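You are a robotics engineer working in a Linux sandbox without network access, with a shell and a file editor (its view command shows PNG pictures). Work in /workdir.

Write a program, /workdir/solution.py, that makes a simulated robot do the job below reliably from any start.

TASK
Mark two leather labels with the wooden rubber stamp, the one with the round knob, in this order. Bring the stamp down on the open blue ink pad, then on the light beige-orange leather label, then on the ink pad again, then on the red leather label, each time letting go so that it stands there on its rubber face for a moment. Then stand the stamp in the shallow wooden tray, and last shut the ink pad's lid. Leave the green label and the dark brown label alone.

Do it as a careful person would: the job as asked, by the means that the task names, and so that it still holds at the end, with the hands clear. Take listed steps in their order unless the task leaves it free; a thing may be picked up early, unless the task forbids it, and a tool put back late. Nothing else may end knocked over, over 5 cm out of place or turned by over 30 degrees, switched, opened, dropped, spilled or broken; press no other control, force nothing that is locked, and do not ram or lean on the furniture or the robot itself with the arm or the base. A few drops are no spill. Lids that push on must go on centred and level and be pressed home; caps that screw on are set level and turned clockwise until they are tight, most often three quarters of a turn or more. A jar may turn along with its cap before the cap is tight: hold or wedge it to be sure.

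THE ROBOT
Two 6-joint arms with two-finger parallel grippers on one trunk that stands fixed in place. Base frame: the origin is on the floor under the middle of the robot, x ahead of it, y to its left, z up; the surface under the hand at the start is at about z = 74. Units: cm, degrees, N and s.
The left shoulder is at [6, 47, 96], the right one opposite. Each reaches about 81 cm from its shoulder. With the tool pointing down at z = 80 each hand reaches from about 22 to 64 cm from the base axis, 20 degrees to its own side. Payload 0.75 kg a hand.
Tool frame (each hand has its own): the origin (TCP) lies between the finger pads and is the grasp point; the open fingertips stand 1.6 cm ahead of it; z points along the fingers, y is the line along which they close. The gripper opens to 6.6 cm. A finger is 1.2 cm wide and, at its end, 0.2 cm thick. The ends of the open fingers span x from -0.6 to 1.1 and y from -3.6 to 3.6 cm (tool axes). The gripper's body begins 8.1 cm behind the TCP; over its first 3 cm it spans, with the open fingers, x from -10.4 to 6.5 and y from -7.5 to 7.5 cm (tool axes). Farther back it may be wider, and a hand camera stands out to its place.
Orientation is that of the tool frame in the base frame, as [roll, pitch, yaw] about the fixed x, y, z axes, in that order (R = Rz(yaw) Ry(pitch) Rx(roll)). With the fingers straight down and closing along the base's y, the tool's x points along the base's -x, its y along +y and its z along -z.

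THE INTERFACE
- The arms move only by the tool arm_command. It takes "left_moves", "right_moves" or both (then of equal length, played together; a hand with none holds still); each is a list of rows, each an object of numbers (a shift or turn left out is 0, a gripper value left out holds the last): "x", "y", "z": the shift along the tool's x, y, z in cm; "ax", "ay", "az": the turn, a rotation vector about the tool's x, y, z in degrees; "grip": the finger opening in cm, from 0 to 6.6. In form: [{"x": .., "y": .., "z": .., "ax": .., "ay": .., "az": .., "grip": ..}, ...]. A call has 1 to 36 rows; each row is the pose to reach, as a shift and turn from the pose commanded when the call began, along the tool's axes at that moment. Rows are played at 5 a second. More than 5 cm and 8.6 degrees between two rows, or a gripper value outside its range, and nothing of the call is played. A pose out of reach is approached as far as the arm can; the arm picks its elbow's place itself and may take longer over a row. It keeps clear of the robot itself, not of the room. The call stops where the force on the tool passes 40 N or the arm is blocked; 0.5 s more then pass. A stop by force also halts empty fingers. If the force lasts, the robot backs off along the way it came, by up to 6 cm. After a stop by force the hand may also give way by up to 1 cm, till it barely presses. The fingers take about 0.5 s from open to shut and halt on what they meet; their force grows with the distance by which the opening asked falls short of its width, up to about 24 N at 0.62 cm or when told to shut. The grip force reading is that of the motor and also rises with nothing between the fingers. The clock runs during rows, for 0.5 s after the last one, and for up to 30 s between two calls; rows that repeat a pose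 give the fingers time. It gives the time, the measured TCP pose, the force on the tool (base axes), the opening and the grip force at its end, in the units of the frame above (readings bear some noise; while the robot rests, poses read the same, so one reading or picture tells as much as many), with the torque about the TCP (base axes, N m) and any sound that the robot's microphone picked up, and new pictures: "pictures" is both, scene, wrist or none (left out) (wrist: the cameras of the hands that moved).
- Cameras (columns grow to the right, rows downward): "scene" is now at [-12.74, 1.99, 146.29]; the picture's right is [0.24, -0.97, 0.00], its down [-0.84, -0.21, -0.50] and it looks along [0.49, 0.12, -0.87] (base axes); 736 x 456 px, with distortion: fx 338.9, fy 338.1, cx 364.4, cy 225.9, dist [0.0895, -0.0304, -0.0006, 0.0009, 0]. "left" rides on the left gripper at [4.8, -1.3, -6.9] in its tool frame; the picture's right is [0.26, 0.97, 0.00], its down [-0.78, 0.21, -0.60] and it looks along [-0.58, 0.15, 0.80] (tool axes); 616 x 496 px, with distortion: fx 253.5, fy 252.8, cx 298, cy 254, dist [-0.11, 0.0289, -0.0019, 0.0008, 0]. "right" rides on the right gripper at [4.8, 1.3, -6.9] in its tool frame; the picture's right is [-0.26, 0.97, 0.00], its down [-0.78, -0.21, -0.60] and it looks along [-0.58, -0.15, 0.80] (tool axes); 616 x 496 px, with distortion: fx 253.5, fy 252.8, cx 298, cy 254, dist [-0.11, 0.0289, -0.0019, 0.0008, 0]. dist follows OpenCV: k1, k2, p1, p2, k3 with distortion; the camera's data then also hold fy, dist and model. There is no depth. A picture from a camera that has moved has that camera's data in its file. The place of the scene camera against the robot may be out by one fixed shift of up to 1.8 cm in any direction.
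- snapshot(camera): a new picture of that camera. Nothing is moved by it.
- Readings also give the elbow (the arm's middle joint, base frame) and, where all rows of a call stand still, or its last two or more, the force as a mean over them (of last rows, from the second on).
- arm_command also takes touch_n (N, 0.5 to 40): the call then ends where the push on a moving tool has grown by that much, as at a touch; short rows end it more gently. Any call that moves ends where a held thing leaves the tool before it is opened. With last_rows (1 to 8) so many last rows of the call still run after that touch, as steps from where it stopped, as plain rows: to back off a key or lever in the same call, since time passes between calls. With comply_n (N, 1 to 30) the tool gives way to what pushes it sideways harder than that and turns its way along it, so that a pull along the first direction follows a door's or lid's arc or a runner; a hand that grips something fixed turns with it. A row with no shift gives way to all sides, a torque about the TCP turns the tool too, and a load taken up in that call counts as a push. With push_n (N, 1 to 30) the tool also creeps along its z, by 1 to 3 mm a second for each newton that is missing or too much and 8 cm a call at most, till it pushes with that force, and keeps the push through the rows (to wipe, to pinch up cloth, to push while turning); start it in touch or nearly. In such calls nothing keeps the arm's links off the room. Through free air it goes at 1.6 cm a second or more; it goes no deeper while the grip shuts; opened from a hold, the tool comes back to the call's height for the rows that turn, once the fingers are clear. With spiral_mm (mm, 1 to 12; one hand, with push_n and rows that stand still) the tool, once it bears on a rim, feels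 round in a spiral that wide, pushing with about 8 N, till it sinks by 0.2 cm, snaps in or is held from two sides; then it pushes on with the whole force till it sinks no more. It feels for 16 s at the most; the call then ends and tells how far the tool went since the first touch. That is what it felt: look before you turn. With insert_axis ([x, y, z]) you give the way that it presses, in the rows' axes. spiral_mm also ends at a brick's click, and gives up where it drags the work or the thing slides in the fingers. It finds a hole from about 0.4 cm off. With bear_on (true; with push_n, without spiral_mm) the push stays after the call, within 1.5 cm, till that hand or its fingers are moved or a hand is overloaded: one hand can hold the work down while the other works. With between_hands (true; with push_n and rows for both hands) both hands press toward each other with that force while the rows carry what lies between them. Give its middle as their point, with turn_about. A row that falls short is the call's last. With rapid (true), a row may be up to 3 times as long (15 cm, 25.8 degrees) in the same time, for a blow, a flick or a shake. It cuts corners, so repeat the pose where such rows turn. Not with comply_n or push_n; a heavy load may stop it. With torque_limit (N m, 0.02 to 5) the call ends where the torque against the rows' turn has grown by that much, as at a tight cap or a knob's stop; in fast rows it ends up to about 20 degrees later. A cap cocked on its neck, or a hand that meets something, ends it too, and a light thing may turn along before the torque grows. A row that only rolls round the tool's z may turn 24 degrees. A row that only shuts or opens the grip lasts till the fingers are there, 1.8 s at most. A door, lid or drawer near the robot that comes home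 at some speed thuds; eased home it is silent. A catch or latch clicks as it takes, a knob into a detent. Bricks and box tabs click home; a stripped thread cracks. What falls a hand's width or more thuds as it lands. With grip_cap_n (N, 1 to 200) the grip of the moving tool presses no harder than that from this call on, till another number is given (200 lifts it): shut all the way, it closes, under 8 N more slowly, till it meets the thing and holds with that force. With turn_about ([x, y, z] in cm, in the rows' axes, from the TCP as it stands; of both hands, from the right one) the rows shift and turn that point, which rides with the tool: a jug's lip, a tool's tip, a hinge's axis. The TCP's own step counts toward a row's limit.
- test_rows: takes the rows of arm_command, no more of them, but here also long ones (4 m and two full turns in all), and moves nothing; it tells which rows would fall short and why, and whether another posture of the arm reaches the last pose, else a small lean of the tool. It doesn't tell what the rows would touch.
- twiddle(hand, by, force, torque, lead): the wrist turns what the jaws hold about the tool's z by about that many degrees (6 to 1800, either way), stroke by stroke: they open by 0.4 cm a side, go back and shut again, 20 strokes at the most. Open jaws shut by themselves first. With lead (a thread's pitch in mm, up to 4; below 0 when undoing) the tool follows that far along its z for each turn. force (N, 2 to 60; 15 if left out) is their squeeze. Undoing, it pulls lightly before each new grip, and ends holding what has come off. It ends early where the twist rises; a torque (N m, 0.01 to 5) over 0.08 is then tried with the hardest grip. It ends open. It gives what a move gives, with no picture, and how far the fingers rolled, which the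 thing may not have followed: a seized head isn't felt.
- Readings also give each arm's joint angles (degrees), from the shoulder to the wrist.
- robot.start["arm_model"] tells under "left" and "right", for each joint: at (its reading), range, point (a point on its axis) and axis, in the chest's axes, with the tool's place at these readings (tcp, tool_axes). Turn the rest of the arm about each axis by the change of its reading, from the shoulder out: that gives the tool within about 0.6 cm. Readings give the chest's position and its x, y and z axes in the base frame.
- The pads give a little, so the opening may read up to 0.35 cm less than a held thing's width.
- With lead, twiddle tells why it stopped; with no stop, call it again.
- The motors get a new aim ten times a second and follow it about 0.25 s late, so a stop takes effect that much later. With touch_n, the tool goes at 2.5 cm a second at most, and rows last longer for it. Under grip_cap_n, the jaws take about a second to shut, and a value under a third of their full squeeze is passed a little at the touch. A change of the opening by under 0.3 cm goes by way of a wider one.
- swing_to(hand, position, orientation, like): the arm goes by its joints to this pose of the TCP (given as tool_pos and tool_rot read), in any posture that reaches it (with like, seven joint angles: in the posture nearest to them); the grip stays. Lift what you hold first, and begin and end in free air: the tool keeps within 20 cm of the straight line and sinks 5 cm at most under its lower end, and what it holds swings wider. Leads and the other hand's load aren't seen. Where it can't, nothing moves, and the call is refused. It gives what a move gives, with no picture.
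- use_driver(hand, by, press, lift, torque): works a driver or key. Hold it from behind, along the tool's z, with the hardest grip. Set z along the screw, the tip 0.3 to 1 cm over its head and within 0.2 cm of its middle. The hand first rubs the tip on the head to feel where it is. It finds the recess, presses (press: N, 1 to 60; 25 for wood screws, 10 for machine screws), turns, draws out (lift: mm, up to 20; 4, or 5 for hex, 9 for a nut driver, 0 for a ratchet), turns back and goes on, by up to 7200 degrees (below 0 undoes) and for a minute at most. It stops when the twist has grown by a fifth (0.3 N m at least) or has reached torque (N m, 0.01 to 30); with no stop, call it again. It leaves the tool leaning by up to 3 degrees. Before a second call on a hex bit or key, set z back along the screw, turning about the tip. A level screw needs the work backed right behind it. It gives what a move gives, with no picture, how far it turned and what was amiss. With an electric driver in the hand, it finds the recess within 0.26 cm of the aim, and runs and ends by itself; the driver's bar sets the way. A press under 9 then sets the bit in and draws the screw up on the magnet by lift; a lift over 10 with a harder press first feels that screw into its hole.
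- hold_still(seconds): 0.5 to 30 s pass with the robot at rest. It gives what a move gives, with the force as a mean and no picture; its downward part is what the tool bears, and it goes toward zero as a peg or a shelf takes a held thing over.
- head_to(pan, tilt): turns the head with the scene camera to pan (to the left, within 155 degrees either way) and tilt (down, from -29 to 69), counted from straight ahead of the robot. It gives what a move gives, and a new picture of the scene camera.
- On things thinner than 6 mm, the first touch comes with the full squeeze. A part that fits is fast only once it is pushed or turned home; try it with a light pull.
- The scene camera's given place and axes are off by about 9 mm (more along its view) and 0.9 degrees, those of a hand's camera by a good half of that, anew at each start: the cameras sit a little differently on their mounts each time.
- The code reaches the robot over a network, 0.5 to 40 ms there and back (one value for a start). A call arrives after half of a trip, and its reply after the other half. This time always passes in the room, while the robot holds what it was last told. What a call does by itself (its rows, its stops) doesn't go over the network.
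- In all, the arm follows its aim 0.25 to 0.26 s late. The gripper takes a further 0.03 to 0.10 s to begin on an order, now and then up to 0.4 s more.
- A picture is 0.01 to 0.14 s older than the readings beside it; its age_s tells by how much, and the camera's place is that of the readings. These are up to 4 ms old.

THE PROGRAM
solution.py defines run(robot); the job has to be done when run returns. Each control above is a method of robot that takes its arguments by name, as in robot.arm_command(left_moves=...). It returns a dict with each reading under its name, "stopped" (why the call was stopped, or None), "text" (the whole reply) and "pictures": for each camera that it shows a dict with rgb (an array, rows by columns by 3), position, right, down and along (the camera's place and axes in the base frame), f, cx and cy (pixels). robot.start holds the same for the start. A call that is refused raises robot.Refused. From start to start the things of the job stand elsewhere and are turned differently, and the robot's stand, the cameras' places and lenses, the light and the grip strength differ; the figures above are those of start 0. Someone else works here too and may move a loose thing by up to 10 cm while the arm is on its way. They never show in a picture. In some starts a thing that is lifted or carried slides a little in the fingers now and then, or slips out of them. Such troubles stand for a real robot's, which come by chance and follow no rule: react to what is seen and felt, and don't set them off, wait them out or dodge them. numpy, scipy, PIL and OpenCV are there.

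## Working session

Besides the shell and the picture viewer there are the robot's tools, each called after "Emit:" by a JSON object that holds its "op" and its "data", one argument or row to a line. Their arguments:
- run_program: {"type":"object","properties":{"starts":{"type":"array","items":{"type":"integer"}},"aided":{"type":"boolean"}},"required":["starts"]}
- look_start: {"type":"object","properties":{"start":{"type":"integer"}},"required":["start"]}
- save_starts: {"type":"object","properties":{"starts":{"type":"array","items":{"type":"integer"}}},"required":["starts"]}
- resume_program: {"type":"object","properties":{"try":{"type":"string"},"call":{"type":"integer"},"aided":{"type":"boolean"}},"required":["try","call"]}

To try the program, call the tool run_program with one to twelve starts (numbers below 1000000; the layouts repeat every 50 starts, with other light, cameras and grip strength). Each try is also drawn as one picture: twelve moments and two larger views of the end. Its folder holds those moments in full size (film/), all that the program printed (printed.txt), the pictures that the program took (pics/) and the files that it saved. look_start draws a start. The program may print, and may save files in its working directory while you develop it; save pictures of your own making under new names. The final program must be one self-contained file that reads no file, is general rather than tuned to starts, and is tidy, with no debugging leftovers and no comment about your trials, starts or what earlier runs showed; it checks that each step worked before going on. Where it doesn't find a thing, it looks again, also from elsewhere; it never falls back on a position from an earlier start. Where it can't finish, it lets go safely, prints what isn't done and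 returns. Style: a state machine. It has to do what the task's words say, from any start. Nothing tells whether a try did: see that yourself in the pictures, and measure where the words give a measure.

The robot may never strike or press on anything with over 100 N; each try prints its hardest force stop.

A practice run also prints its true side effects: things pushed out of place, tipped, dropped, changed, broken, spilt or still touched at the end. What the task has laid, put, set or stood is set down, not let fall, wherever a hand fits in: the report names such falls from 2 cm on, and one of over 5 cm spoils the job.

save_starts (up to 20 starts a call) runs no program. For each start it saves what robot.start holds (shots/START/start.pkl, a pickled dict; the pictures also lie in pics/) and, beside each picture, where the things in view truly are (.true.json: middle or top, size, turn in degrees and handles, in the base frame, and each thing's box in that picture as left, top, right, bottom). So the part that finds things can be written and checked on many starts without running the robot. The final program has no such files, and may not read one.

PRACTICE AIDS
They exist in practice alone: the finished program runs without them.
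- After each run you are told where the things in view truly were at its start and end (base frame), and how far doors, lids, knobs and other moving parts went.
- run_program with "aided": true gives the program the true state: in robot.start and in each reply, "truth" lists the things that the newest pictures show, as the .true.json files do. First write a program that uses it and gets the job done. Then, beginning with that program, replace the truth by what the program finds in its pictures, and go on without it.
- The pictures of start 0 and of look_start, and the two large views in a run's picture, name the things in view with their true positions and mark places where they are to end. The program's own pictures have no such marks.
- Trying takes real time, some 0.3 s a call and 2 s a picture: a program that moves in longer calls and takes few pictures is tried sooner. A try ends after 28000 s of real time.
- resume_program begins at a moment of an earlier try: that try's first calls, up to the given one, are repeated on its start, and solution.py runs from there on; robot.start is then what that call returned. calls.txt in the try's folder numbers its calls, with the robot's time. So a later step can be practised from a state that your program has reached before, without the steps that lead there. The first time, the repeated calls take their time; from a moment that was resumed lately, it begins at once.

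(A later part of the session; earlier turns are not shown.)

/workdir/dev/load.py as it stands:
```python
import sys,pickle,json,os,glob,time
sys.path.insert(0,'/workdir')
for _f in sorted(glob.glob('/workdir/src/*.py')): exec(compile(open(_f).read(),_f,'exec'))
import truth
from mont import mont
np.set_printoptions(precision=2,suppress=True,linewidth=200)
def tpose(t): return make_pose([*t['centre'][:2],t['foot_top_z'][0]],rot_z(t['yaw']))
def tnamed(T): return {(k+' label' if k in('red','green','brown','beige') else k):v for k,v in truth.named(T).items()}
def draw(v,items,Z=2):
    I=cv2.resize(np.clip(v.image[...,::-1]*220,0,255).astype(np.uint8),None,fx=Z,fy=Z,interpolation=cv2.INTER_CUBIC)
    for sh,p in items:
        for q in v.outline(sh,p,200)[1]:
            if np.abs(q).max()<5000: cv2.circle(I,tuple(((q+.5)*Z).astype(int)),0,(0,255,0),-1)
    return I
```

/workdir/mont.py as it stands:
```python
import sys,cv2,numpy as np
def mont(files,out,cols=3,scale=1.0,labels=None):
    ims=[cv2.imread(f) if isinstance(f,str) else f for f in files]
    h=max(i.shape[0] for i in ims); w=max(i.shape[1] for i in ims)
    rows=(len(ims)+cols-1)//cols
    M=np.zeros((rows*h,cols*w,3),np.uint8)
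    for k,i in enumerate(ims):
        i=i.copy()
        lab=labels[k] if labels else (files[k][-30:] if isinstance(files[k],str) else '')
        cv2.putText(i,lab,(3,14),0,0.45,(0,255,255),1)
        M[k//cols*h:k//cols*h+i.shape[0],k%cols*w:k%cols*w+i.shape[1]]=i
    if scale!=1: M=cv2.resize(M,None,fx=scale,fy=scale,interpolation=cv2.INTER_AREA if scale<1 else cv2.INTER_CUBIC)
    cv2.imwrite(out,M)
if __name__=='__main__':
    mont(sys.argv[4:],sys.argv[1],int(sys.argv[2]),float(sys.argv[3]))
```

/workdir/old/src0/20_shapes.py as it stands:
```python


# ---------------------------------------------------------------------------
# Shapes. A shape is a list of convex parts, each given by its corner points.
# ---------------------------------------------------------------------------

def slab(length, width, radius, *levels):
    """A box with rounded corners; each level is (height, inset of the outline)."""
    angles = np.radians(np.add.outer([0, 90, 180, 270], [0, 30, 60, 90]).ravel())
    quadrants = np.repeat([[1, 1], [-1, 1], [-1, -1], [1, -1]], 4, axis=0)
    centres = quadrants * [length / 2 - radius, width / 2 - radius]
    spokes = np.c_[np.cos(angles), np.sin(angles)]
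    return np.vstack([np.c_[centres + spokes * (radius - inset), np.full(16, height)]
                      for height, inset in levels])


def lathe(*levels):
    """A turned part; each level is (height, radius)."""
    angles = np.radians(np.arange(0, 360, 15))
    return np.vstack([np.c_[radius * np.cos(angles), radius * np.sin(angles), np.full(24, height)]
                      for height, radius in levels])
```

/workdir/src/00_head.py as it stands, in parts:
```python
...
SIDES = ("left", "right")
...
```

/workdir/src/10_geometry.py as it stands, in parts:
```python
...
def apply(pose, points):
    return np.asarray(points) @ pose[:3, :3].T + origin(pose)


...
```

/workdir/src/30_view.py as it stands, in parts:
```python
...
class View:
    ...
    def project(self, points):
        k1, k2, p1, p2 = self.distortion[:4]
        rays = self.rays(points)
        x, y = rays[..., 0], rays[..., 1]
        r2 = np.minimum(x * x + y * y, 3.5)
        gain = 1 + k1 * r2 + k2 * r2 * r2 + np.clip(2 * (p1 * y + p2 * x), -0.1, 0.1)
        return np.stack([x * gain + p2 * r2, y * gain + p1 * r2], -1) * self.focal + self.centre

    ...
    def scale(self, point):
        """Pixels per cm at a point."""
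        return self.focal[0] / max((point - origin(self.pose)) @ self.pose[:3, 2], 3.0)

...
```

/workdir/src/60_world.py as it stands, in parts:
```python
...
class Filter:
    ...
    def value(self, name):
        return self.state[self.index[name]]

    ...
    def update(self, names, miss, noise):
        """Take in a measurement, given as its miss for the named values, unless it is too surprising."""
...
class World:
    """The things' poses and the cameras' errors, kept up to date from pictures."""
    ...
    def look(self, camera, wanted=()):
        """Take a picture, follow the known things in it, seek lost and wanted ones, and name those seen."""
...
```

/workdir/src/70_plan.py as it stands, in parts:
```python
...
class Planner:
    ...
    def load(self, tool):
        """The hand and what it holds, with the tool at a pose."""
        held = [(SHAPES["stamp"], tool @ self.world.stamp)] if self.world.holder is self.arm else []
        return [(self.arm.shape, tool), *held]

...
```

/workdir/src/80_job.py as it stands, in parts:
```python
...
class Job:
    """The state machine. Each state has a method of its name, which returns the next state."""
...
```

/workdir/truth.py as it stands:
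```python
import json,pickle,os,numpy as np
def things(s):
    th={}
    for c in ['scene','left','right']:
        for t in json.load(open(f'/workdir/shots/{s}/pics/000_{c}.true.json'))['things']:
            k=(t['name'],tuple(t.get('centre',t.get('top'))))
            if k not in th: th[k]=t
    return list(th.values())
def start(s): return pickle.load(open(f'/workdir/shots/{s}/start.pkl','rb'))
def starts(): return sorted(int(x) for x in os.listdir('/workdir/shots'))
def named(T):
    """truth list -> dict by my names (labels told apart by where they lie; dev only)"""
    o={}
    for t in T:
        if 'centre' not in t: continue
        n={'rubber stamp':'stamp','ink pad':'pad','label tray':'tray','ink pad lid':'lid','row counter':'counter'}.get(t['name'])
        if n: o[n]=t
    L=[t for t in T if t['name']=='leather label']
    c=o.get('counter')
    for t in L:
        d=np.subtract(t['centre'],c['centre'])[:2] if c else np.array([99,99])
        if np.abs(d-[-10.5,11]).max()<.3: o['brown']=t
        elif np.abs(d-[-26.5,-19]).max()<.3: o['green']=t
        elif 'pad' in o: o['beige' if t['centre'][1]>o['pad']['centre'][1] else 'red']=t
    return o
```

View /workdir/view/a.png

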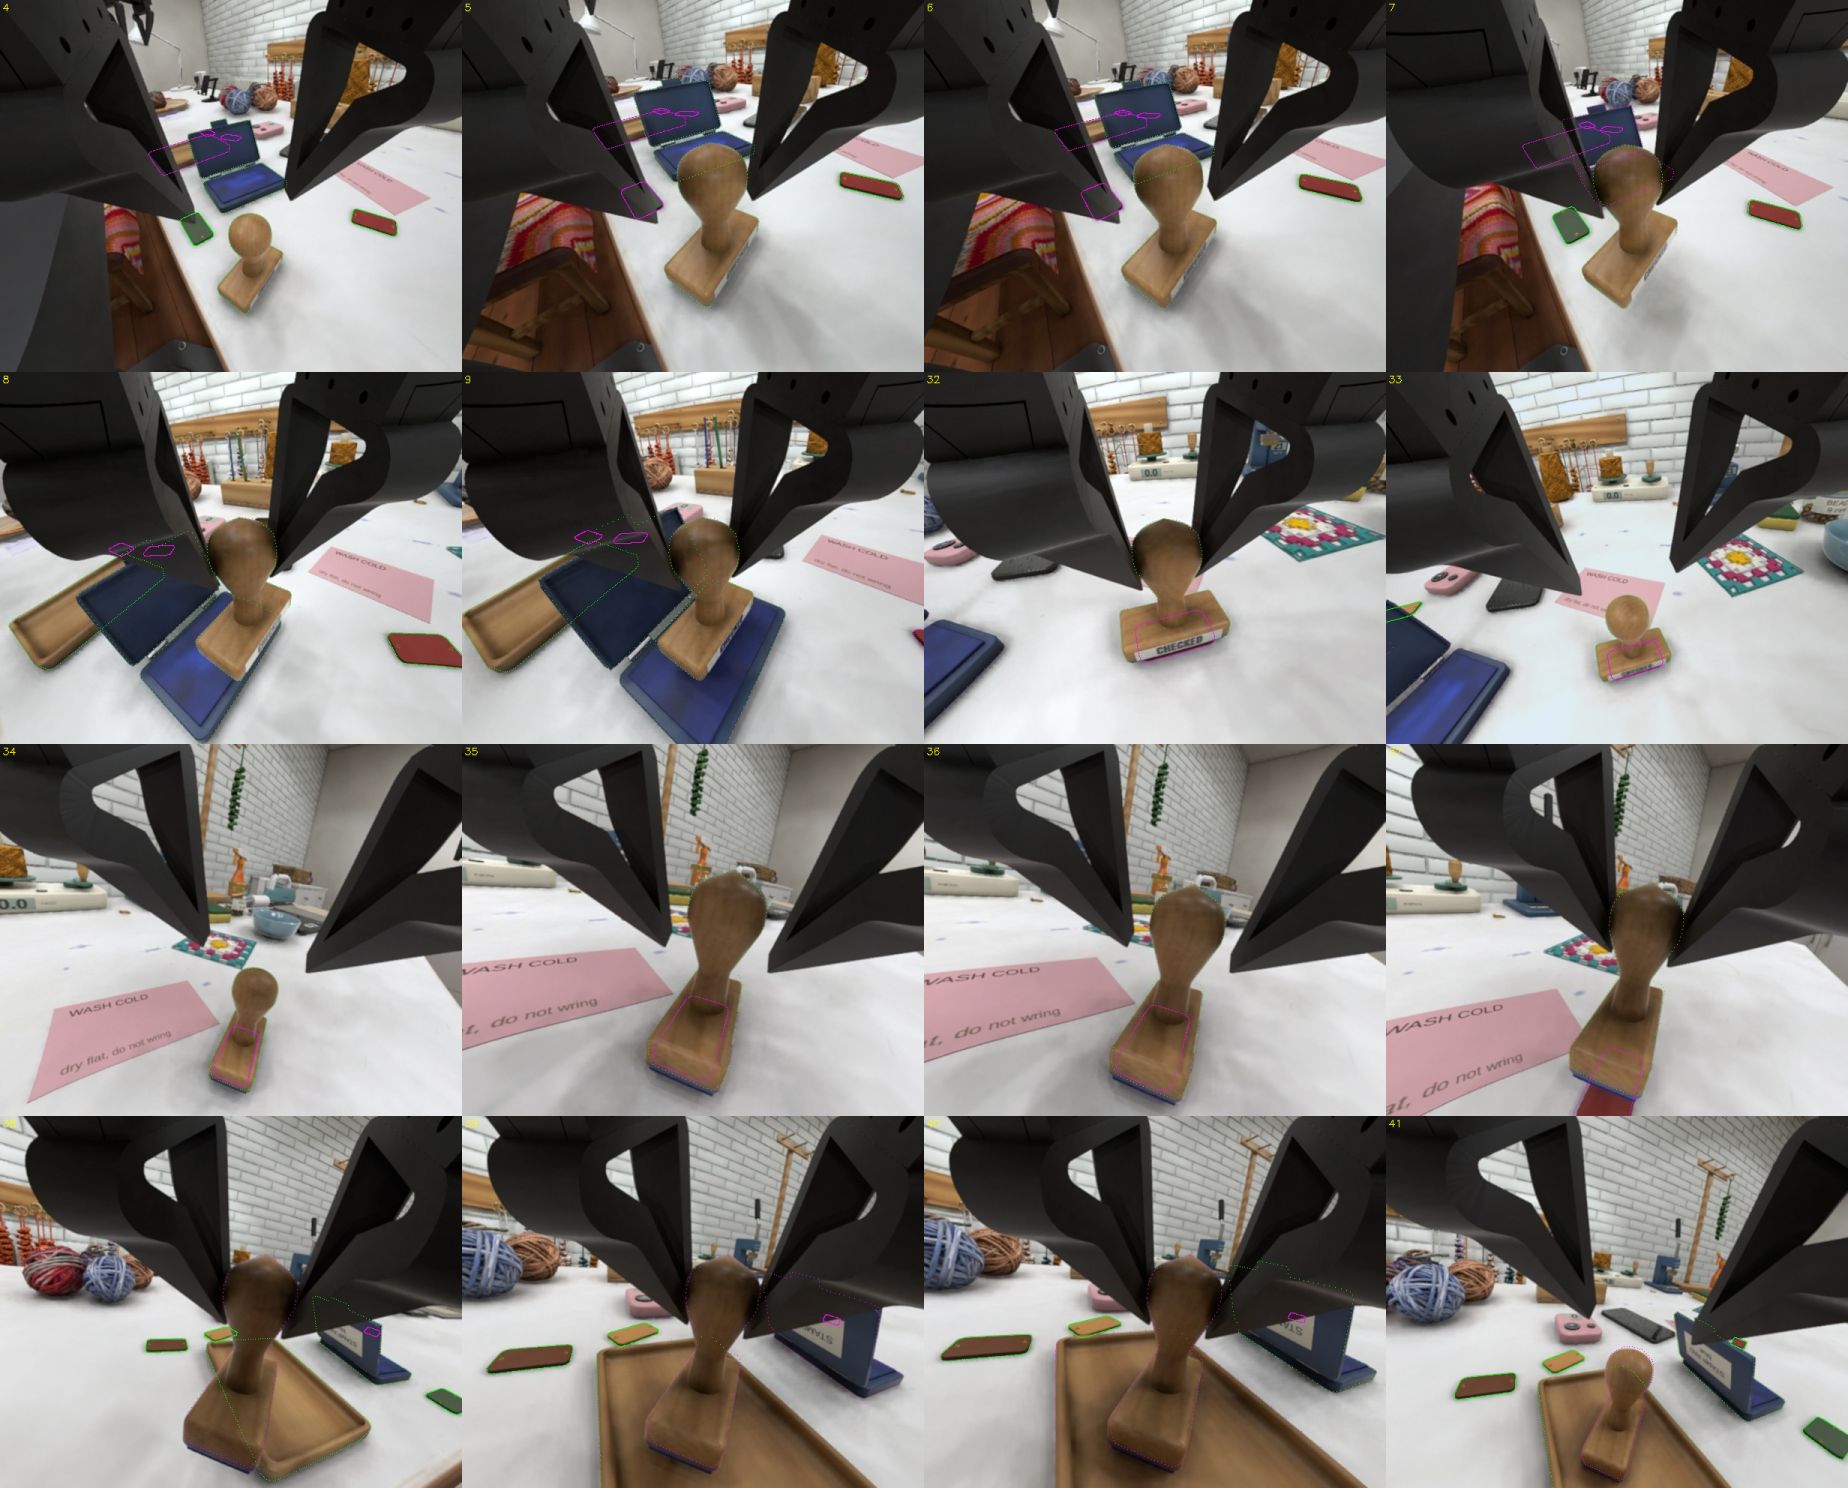

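```bash
cd /workdir && cat > dev/replay.py <<'E'
exec(open('/workdir/dev/load.py').read())
import copy as _cp
class Fake:
    Refused=KeyError
    def __init__(s,l): s.start=l['readings']; s.l=l
    def snapshot(s,camera): return {'pictures':{camera:dict(s.l['picture'],rgb=cv2.imdecode(s.l['picture']['rgb'],1))}}
_C={}
def log(run):
    if run not in _C: _C.clear(); _C[run]=pickle.load(open(glob.glob(f'/workdir/runs/{int(run):03d}_*/log.pkl')[0],'rb'))
    return _C[run]
def restore(run,i):
    l=log(run)['looks'][i]; j=Job(Fake(l)); w=j.world; b=_cp.deepcopy(l['before'])
    w.filter.state,w.filter.covariance=b.pop('filter'); w.__dict__.update(b); w.holder=j.arms.get(l['holder'])
    for h in SIDES: j.arms[h].error=w.filter.value(h)
    return j,w,l
def _note(fn, tag):
    def g(self, camera, name, *a, **k):
        m = fn(self, camera, name, *a, **k); self.last=getattr(self,'last',{}); self.last[tag+name]=m
        if m.visible > .25 or tag: self.notes=getattr(self,'notes','')+(f" {tag}{name[:2]}{m.visible*9.9:.0f}/{m.support*100:.0f}")
        return m
    return g
World._track = _note(World._track, ''); World._seek = _note(World._seek, 'S:')
def relook(run,i):
    j,w,l=restore(run,i); seen=w.look(l['camera'],l['wanted']); return j,w,l,seen
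def cropat(I,v,p,r,Z,out=400):
    x,y=((v.project(p)+.5)*Z).astype(int); r=int(r*v.scale(p)*Z); I=cv2.copyMakeBorder(I,1500,1500,1500,1500,0)
    return cv2.resize(I[y+1500-r:y+1500+r,x+1500-r:x+1500+r],(out,out),interpolation=cv2.INTER_CUBIC)
E
cat > dev/t_tray.py <<'E'
exec(open('/workdir/dev/replay.py').read())
ims=[];lab=[]
for i in (38,40,41,42,44,45):
    j,w,l,seen=relook(8,i); v=w.views[l['camera']]; p=apply(log(8)['looks'][min(i,40)]['poses']['stamp'],[0,0,4]); print(i,l['camera'],w.notes)
    I=np.clip(v.image[...,::-1]*260,0,255).astype(np.uint8); S=cv2.GaussianBlur(v.image,(0,0),.8); L=np.log(S.mean(2)+.05)
    G=np.hypot(cv2.Sobel(L,-1,1,0),cv2.Sobel(L,-1,0,1))/8; H=cv2.cvtColor(S,cv2.COLOR_RGB2HSV)[...,0]
    for J in (I,cv2.cvtColor(np.clip(G*4000,0,255).astype(np.uint8),8),cv2.applyColorMap(np.clip((H-10)*255/30,0,255).astype(np.uint8),2)): ims.append(cropat(J,v,p,7,1,300)); lab.append(str(i))
mont(ims,'view/a.png',6,1,lab)
E
python dev/t_tray.py; sed -n 141,186p runs/008_start13/trace.txt | cut -c1-200
```

```text
38 left  pa6/68 tr7/91 gr7/100 br10/99 be8/78 st8/37 S:st8/36
40 left  pa5/61 br10/100 be7/100 st5/54 S:st6/43
41 left  pa8/61 tr4/100 re5/93 gr8/100 br10/100 be10/100 st7/52 S:st8/60
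42 left  pa9/67 tr5/86 re10/100 gr10/100 br10/98 be10/100 S:st7/88
44 scene  pa10/100 tr10/98 re10/100 gr10/100 br10/100 be10/100 S:st10/54
45 left  pa4/98 tr5/100 br10/97 be10/100 S:st10/50
CARRY step 4 c138 t157.2 left q [-55.  62.  51.  -9.  26.  17.] w 2.69
    move c140 left n28 to [27.9 29.5 84.7] miss [0.07 0.02 0.32] 1.0 dq [-0.  -0.7  0.4  0.2 -0.6 -0.5] F [3.8, 1.9, 6.5]
  look 38 c141 left pa6/68 tr7/91 gr7/100 br10/99 be8/78 st8/37 S:st8/36 err [-0.1  0.3  0.2 -1.8 -0.8  3.6] | true [28.0, 30.2, 82.8] tilt 2 d [ 0.17 -0.11 -0.03]
SET_DOWN step 4 c141 t164.1 left q [-41.   2. 149. -25. -11.  22.] w 2.69
    move c142 left n5 to [33.7 23.6 83.4] miss [-0.12  0.08 -0.02] 0.2 dq [ 0.  -0.1  0.4  0.9 -0.3 -1. ] F [-9.3, 7.7, 2.4]
    move c143 left n2 to [34.  23.5 81.7] miss [ 0.19 -0.04  0.06] 0.4 dq [ 0.1  0.1 -0.2 -0.3 -0.3  0.5] F [-4.3, 3.5, 6.8]
    move c144 left n1 to [34.  23.4 82.1] miss [ 0.19 -0.13  0.53] 0.9 dq [-0.1 -0.8 -0.1 -1.6  0.1  1.5] F [7.7, -8.1, -9.2]
    move c145 left n1 to [33.9 23.6 81.6] miss [ 0.04  0.1  -0.04] 0.4 dq [-0.   0.   0.  -1.6  0.   1.4] F [2.2, -3.8, 7.3]
  look 39 c146 left pa5/57 tr3/98 br10/100 be9/100 pa5/57 st8/32 S:st7/41 err [-0.1  0.3  0.2 -1.9 -0.8  3.5] | true [33.8, 23.7, 79.6] tilt 3 d [ 0.15 -0.09  0.02]
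    move c147 left n1 to [33.8 23.7 81.1] miss [ 0.01  0.15 -0.07] 0.5 dq [-0.   0.   0.1 -1.8  0.   1.6] F [4.1, -1.0, 6.7]
    move c148 left n2 to [33.8 23.5 80.6] miss [-0.05  0.01 -0.02] 0.3 dq [-0.1 -0.  -0.  -0.2  0.2  0. ] F [-8.3, 5.4, 7.6]
    move c149 left n1 to [34.  23.5 80.5] miss [ 0.15 -0.02  0.22] 0.7 dq [-0.  -0.3 -0.  -0.9 -0.1  0.3] F [-4.2, 1.8, 8.9]
    move c150 left n1 to [34.1 23.4 80.5] miss [ 0.25 -0.11  0.45] 1.0 dq [ 0.  -0.6 -0.1 -0.8 -0.2  0.3] F [-1.4, 3.9, 14.0]
  look 40 c152 left pa5/61 br10/100 be7/100 st5/54 S:st6/43 err [-0.1  0.3  0.2 -1.8 -0.7  3.3] | true [34.0, 23.6, 78.5] tilt 2 d [ 0.17 -0.08 -0.1 ]
  on tray True [ 0.35 -0.09  0.5 ] yaw -44 lean 0.7 | TRUE [0.2 0.1] foot 74.5 yaw -44.0 tilt 2
LET_STAND step 4 c152 t172.9 left q [-42.  25. 133.  -9. -17.  10.] w 2.69
    move c155 left n7 to [31.7 25.2 86.4] miss [ 0.09 -0.14  0.52] 0.8 dq [-0.  -0.9 -0.   0.3  0.1 -0.2] F [8.0, -9.1, -10.2]
  look 41 c157 left pa8/61 tr4/100 re5/93 gr8/100 br10/100 be10/100 st7/52 S:st8/60 err [-0.1  0.3  0.1 -2.  -0.9  3.4] | true [34.0, 23.6, 78.4] tilt 0 d [ 0.27 -0.18 -0.  ]
  SETBACK the stamp does not stand on the tray
RECOVER step 4 c157 t178.9 left q [-42.   8. 138. -17.  -6.  18.] w 4.99
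    move c161 left n7 to [29.2 27.4 92. ] miss [0.15 0.11 0.36] 1.5 dq [ 0.  -0.8  0.2  3.  -0.5 -3.6] F [10.6, -7.5, -4.2]
  look 42 c162 left pa9/67 tr5/86 re10/100 gr10/100 br10/98 be10/100 S:st7/88 err [-0.   0.1  0.2 -2.6 -0.9  2.8]
SURVEY step 4 c162 t185.4 left q [-41. -11. 140.   3.  10.  -2.] w 4.99
  look 43 c163 scene pa10/100 tr10/99 re10/100 gr10/100 br9/100 be10/100 S:st9/57 err [ 1.9 -0.7 -1.1  0.2  0.1 -0.5]
    move c164 left n11 to [32.8 45.6 97.9] miss [-0.19 -0.36 -0.14] 1.3 dq [ 0.1 -0.1  0.3 -1.3 -0.   0.5] F [-10.8, -0.5, -5.3]
  look 44 c165 scene pa10/100 tr10/98 re10/100 gr10/100 br10/100 be10/100 S:st10/54 err [ 1.9 -0.7 -1.1  0.2  0.1 -0.5]
    move c166 left n13 to [ 41.7  23.8 100.1] miss [-0.31 -0.16  0.09] 0.6 dq [-0.3 -0.  -0.2 -0.4  0.7 -0.1] F [-13.7, 9.6, -6.6]
  look 45 c167 left pa4/98 tr5/100 br10/97 be10/100 S:st10/50 err [ 0.1 -0.1  0.1 -1.9 -0.9  2.7]
    move c168 left n13 to [33.  45.5 98.1] miss [-0.02 -0.49  0.09] 1.3 dq [-0.2 -0.2  0.  -1.3 -0.  -0.2] F [13.3, -1.8, 3.0]
    move c169 right n14 to [ 41.9 -24.1  99.6] miss [-0.08 -0.11 -0.37] 0.5 dq [ 0.   0.1  0.6 -0.3 -0.3 -0.1] F [-12.1, -8.3, -6.6]
  look 46 c170 right re10/98 S:st4/40 err [-0.1 -0.1  0.1 -4.   0.6  1.3]
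    move c171 right n14 to [ 33.  -45.8  98.1] miss [-0.03  0.2   0.11] 0.8 dq [-0.1 -0.3  0.1  0.7 -0.  -0.2] F [12.9, 0.8, 3.8]
    move c172 left n19 to [47.9  8.  99.5] miss [-0.03 -0.01 -0.53] 0.7 dq [-0.2  0.2  0.6  0.4 -0.2  0.2] F [-6.9, 6.2, -0.1]
  look 47 c173 left re10/100 be3/100 S:st10/40 err [ 0.1  0.1  0.2 -1.7 -0.9  2.2]
    move c174 left n19 to [33.1 45.8 98.1] miss [ 0.13 -0.15  0.1 ] 0.8 dq [ 0.2  0.1 -0.3 -0.7  0.   0.2] F [12.5, -1.4, 3.2]
    move c175 right n19 to [ 48.   -8.2 100. ] miss [-0.03 -0.24 -0.05] 0.9 dq [-0.   0.1 -0.1 -0.4  0.6  0.4] F [-16.7, -14.1, -6.3]
  look 48 c176 right pa8/97 tr3/90 re10/95 br10/100 be10/100 tr3/92 S:st6/89 err [-0.3 -0.2  0.  -3.6  1.  -1. ]
    move c177 right n19 to [ 33.1 -45.8  98.1] miss [0.08 0.17 0.07] 0.3 dq [ 0.3  0.  -0.1  0.1 -0.   0. ] F [11.6, 1.2, 2.0]
    move c178 left n16 to [ 34.1  11.9 100.3] miss [ 0.11 -0.14  0.27] 0.5 dq [ 0.1  0.3 -0.9 -0.1  0.6 -0.4] F [-10.0, 13.3, -4.9]
  look 49 c179 left pa10/100 tr3/83 re10/100 gr10/100 be3/100 S:st10/49 err [-0.2  0.2  0.3 -1.6 -0.8  2.8]
    move c180 left n16 to [33.  45.6 98. ] miss [-0.04 -0.35 -0.02] 0.8 dq [-0.3 -0.1  0.1 -0.6 -0.1  0.4] F [13.3, -3.1, 3.0]
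    move c181 right n16 to [ 34.2 -12.2 100. ] miss [ 0.18 -0.24  0.04] 0.8 dq [-0.  -0.3  0.3 -0.8 -0.3  0.1] F [-10.8, -13.5, -5.7]
  look 50 c182 right pa10/95 tr7/92 re10/100 gr5/92 br10/99 be10/100 S:st10/82 err [-0.3 -0.4  0.2 -3.9  0.6  0.4] knob [-34.09   5.9   26.73] lean 108.6 z 78.17 | true [34.0, 23.6, 78.4] tilt 0 d [-5
APPROACH step 4 c182 t239.9 left q [ -4.  -2. 110.   1.  73.  49.] w 4.99
  SETBACK no hand can take the stamp to the tray
RECOVER step 4 c182 t239.9 left q [ -4.  -2. 110.   1.  73.  49.] w 4.99
```

View /workdir/view/a.png

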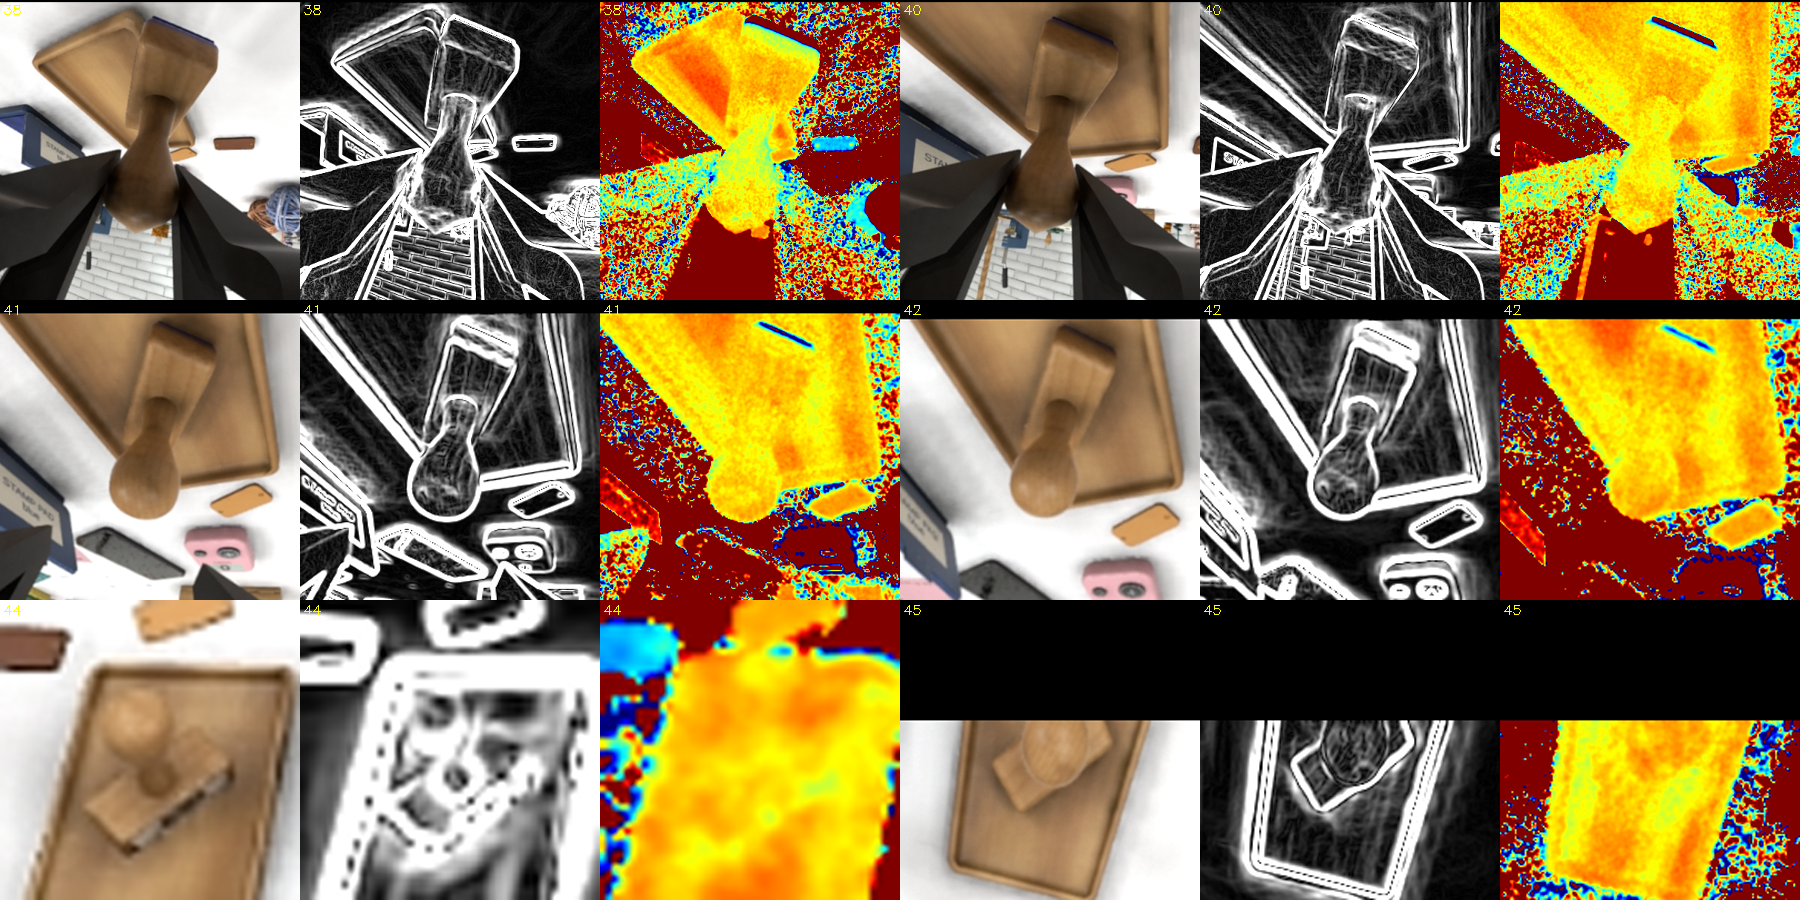

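```bash
cd /workdir && wc -l src/*.py dev/*.py && cat src/00_head.py src/10_geometry.py src/20_shapes.py
```

```text
   31 src/00_head.py
   97 src/10_geometry.py
  103 src/20_shapes.py
  141 src/30_view.py
   68 src/40_match.py
  197 src/50_arm.py
  208 src/60_world.py
  191 src/70_plan.py
  278 src/80_job.py
   95 dev/arm1.py
   33 dev/base0.py
   10 dev/c_seek.py
   34 dev/jointba.py
   19 dev/kin0.py
   14 dev/load.py
    7 dev/mkplaces.py
   27 dev/replay.py
   28 dev/shapeba.py
   76 dev/shapefit.py
   20 dev/shapes_par.py
   11 dev/t_false.py
   23 dev/t_plan.py
   14 dev/t_seek.py
    8 dev/t_tray.py
   18 dev/t_world.py
   76 dev/wrap.py
 1827 total
"""Stamp two leather labels, stand the stamp in its tray and shut the ink pad.

The job is a state machine (class Job, at the end). It finds things by fitting
their outlines to the camera pictures, keeps their places in a filter that also
learns how far the cameras and hands lie from their readings, and looks again
before and after every step.

Lengths are in cm, angles in degrees, and poses are 4 x 4 matrices.
"""

import itertools
from collections import namedtuple
from copy import copy
from enum import Enum, auto
from functools import lru_cache

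import cv2
import numpy as np
from numpy.linalg import inv, norm
from scipy.spatial import ConvexHull
from scipy.spatial.transform import Rotation

TABLE_Z = 74.0
OPEN = 6.6
SIDES = ("left", "right")


class Setback(Exception):
    """A step did not work out."""


# ---------------------------------------------------------------------------
# Geometry
# ---------------------------------------------------------------------------

AHEAD, LEFTWARD, UP = np.eye(3)


def from_rotvec(vector):
    vector = np.array(vector, float)
    rotation = Rotation.from_rotvec(vector.reshape(-1, 3), degrees=True)
    return rotation.as_matrix().reshape(*vector.shape, 3)


def to_rotvec(matrix):
    return Rotation.from_matrix(matrix[..., :3, :3]).as_rotvec(degrees=True)


def rot_x(angle):
    return from_rotvec(np.multiply.outer(angle, AHEAD))


def rot_y(angle):
    return from_rotvec(np.multiply.outer(angle, LEFTWARD))


def rot_z(angle):
    return from_rotvec(np.multiply.outer(angle, UP))


def make_pose(position=(0, 0, 0), rotation=np.eye(3)):
    pose = np.zeros(np.broadcast_shapes(np.shape(position)[:-1], rotation.shape[:-2]) + (4, 4))
    pose[..., :3, :3], pose[..., :3, 3], pose[..., 3, 3] = rotation, position, 1
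    return pose


def origin(pose):
    return pose[..., :3, 3]


def apply(pose, points):
    return np.asarray(points) @ pose[:3, :3].T + origin(pose)


def shifted(pose, shift):
    return make_pose(shift) @ pose


def nudged(pose, change):
    """The pose after a shift and a turn about its origin: six numbers, in base axes."""
    return make_pose(origin(pose) + change[..., :3], from_rotvec(change[..., 3:]) @ pose[..., :3, :3])


def difference(pose, other):
    """The change that nudges the other pose into this one."""
    return np.concatenate([origin(pose) - origin(other), to_rotvec(pose @ inv(other))], axis=-1)


def distance(pose, other):
    return norm(origin(pose) - origin(other), axis=-1)


def angle_between(pose, other):
    return norm(difference(pose, other)[..., 3:], axis=-1)


def wrap(angle, period=360.0):
    return (angle + period / 2) % period - period / 2


def bearing(vector):
    return np.degrees(np.arctan2(vector[..., 1], vector[..., 0]))


def lean(vector):
    """The angle between a vector and the vertical."""
    return np.degrees(np.arctan2(np.hypot(vector[..., 0], vector[..., 1]), vector[..., 2]))


def ramp(value, low, high):
    return np.clip((value - low) / (high - low), 0, 1)


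def grid(*axes):
    """Every combination of the values given for each axis, one to a row."""
    return np.stack(np.meshgrid(*axes, indexing="ij"), axis=-1).reshape(-1, len(axes)).astype(float)


def around(reach, step):
    """Evenly spaced values from -reach to reach, zero among them."""
    return np.linspace(-reach, reach, 2 * int(np.ceil(reach / step)) + 1)


def tool_rotation(heading, tilt):
    """Fingers down, tipped by tilt toward heading, with the camera behind them."""
    return rot_z(heading) @ rot_y(180 - tilt)


# ---------------------------------------------------------------------------
# Shapes. A thing's origin is the middle of its foot, and its x is its long way.
# ---------------------------------------------------------------------------

class Shape:
    """A colour and a form made of convex parts, each given by its corner points.

    The function `telling` picks the points whose outline can be trusted to show that colour.
    """

    def __init__(self, colour, *parts, telling=lambda points: np.ones(len(points), bool)):
        hulls = [ConvexHull(part) for part in parts]
        self.colour, self.telling = colour, telling
        self.parts = [hull.points[hull.vertices] for hull in hulls]
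        self.planes = [np.unique(hull.equations.round(4), axis=0) for hull in hulls]
        corners = np.vstack(self.parts)
        self.middle = (corners.min(axis=0) + corners.max(axis=0)) / 2
        self.grain = max(0.4, 0.11 * norm(corners - self.middle, axis=1).max())

    def hides(self, pose, eye, points):
        """Which points the shape hides from an eye."""
        eye, points = apply(inv(pose), eye), apply(inv(pose), points)
        hidden = np.zeros(len(points), bool)
        for planes in self.planes:
            rate = (points - eye) @ planes[:, :3].T + 1e-9
            crossing = (0.1 - planes[:, :3] @ eye - planes[:, 3]) / rate
            enters = np.where(rate < 0, crossing, 0.0).max(axis=1)
            leaves = np.where(rate > 0, crossing, 0.995).min(axis=1)
            hidden |= (0 < enters) & (enters < leaves)
        return hidden


def slab(length, width, radius, *levels):
    """A box with rounded corners; each level is (height, inset of the outline)."""
    angles = np.radians(np.add.outer([0, 90, 180, 270], [0, 30, 60, 90]).ravel())
    quadrants = np.repeat([[1, 1], [-1, 1], [-1, -1], [1, -1]], 4, axis=0)
    centres = quadrants * [length / 2 - radius, width / 2 - radius]
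    spokes = np.c_[np.cos(angles), np.sin(angles)]
    return np.vstack([np.c_[centres + spokes * (radius - inset), np.full(16, height)]
                      for height, inset in levels])


def lathe(*levels):
    """A turned part; each level is (height, radius)."""
    angles = np.radians(np.arange(0, 360, 15))
    return np.vstack([np.c_[radius * np.cos(angles), radius * np.sin(angles), np.full(24, height)]
                      for height, radius in levels])


def stamp_shape():
    """Block, neck and knob. One long side of the block wears a white sticker."""
    return Shape("wood", slab(6.2, 3.1, 0.36, (0, 0.21), (0.65, 0), (1.44, 0), (1.89, 0.33)),
                 lathe((1.89, 0.85), (3.5, 0.68)),
                 lathe((3.5, 0.68), (4.8, 1.18), (5.7, 1.54), (6.3, 1.57), (6.9, 1.44), (7.4, 0.94), (7.82, 0.05)),
                 telling=lambda points: (np.abs(points[:, 0]) > 2.5) | (points[:, 2] > 1.2))


@lru_cache
def pad_shape(lid_angle):
    """The ink pad's case, its lid and the lid's tab."""
    hinge = make_pose(HINGE, rot_x(-lid_angle))
    return Shape("blue", slab(11.0, 7.2, 0.6, (0, 0), (0.95, 0)),
                 apply(hinge, slab(10.92, 7.0, 0.47, (0, 0), (0.49, 0)) - [0, 3.85, 0]),
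                 apply(hinge, grid([-1.37, 1.37], [-7.0, -LID_LENGTH], [0.32, 0.5])))


def finger_pair(opening, *sections):
    """Two fingers; each section is (z, span in x, span in y from the gripping face)."""
    finger = np.vstack([grid(x, y, [z]) for z, x, y in sections]) + [0, opening / 2, 0]
    return finger, finger * [1, -1, 1]


@lru_cache
def hand_shape(opening):
    """Fingers, their rail, the camera, its bracket and the wrist, in tool axes."""
    fingers = finger_pair(opening, (1.5, [-0.2, 0.9], [-0.1, 0.2]), (-4.0, [-2.2, 2.0], [0, 2.4]),
                          (-8.0, [-2.8, 2.8], [0, 2.9]))
    return Shape("black", *fingers, grid([-2.8, 2.8], [-7.6, 7.6], [-8.1, -14.0]),
                 np.vstack([grid([2.8, 4.5], [-3.5, 3.5], [-6.0]), grid([2.8, 6.6], [-3.5, 3.5], [-8.5, -12])]),
                 grid([-11.5, 0], [-3.0, 3.0], [-10.0, -18.5]), grid([-3.2, 3.2], [-3.2, 3.2], [-14.0, -24.0]))


HINGE = np.array([0.0, 3.7, 1.2])
LID_LENGTH = 8.34
LID_OPEN = 115
KNOB = np.array([0.0, 0.0, 6.1])
LABEL = slab(4.8, 2.6, 0.5, (0, 0), (0.27, 0))
SHAPES = {
    "pad": pad_shape(LID_OPEN),
    "tray": Shape("wood", slab(15.05, 10.05, 0.85, (0, 0.2), (1.25, 0), (1.4, 0.16))),
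    "stamp": stamp_shape(),
    "red label": Shape("red", LABEL),
    "green label": Shape("green", LABEL),
    "brown label": Shape("brown", LABEL),
    "beige label": Shape("wood", LABEL),
}
FINGERTIPS = Shape("black", *finger_pair(OPEN, (1.47, [-0.12, 0.84], [-0.1, 0.06]),
                                         (-1.6, [-1.18, 1.47], [0.18, 1.33])),
                   telling=lambda points: points[:, 2] > -1.5)
ROBOT_BASE = Shape("black", grid([-20, 17.5], [-70, 70], [TABLE_Z, 83.6]))
CLUTTER = Shape("white", grid([0, 100], [-100, 100], [0, TABLE_Z + 1.0]))
```

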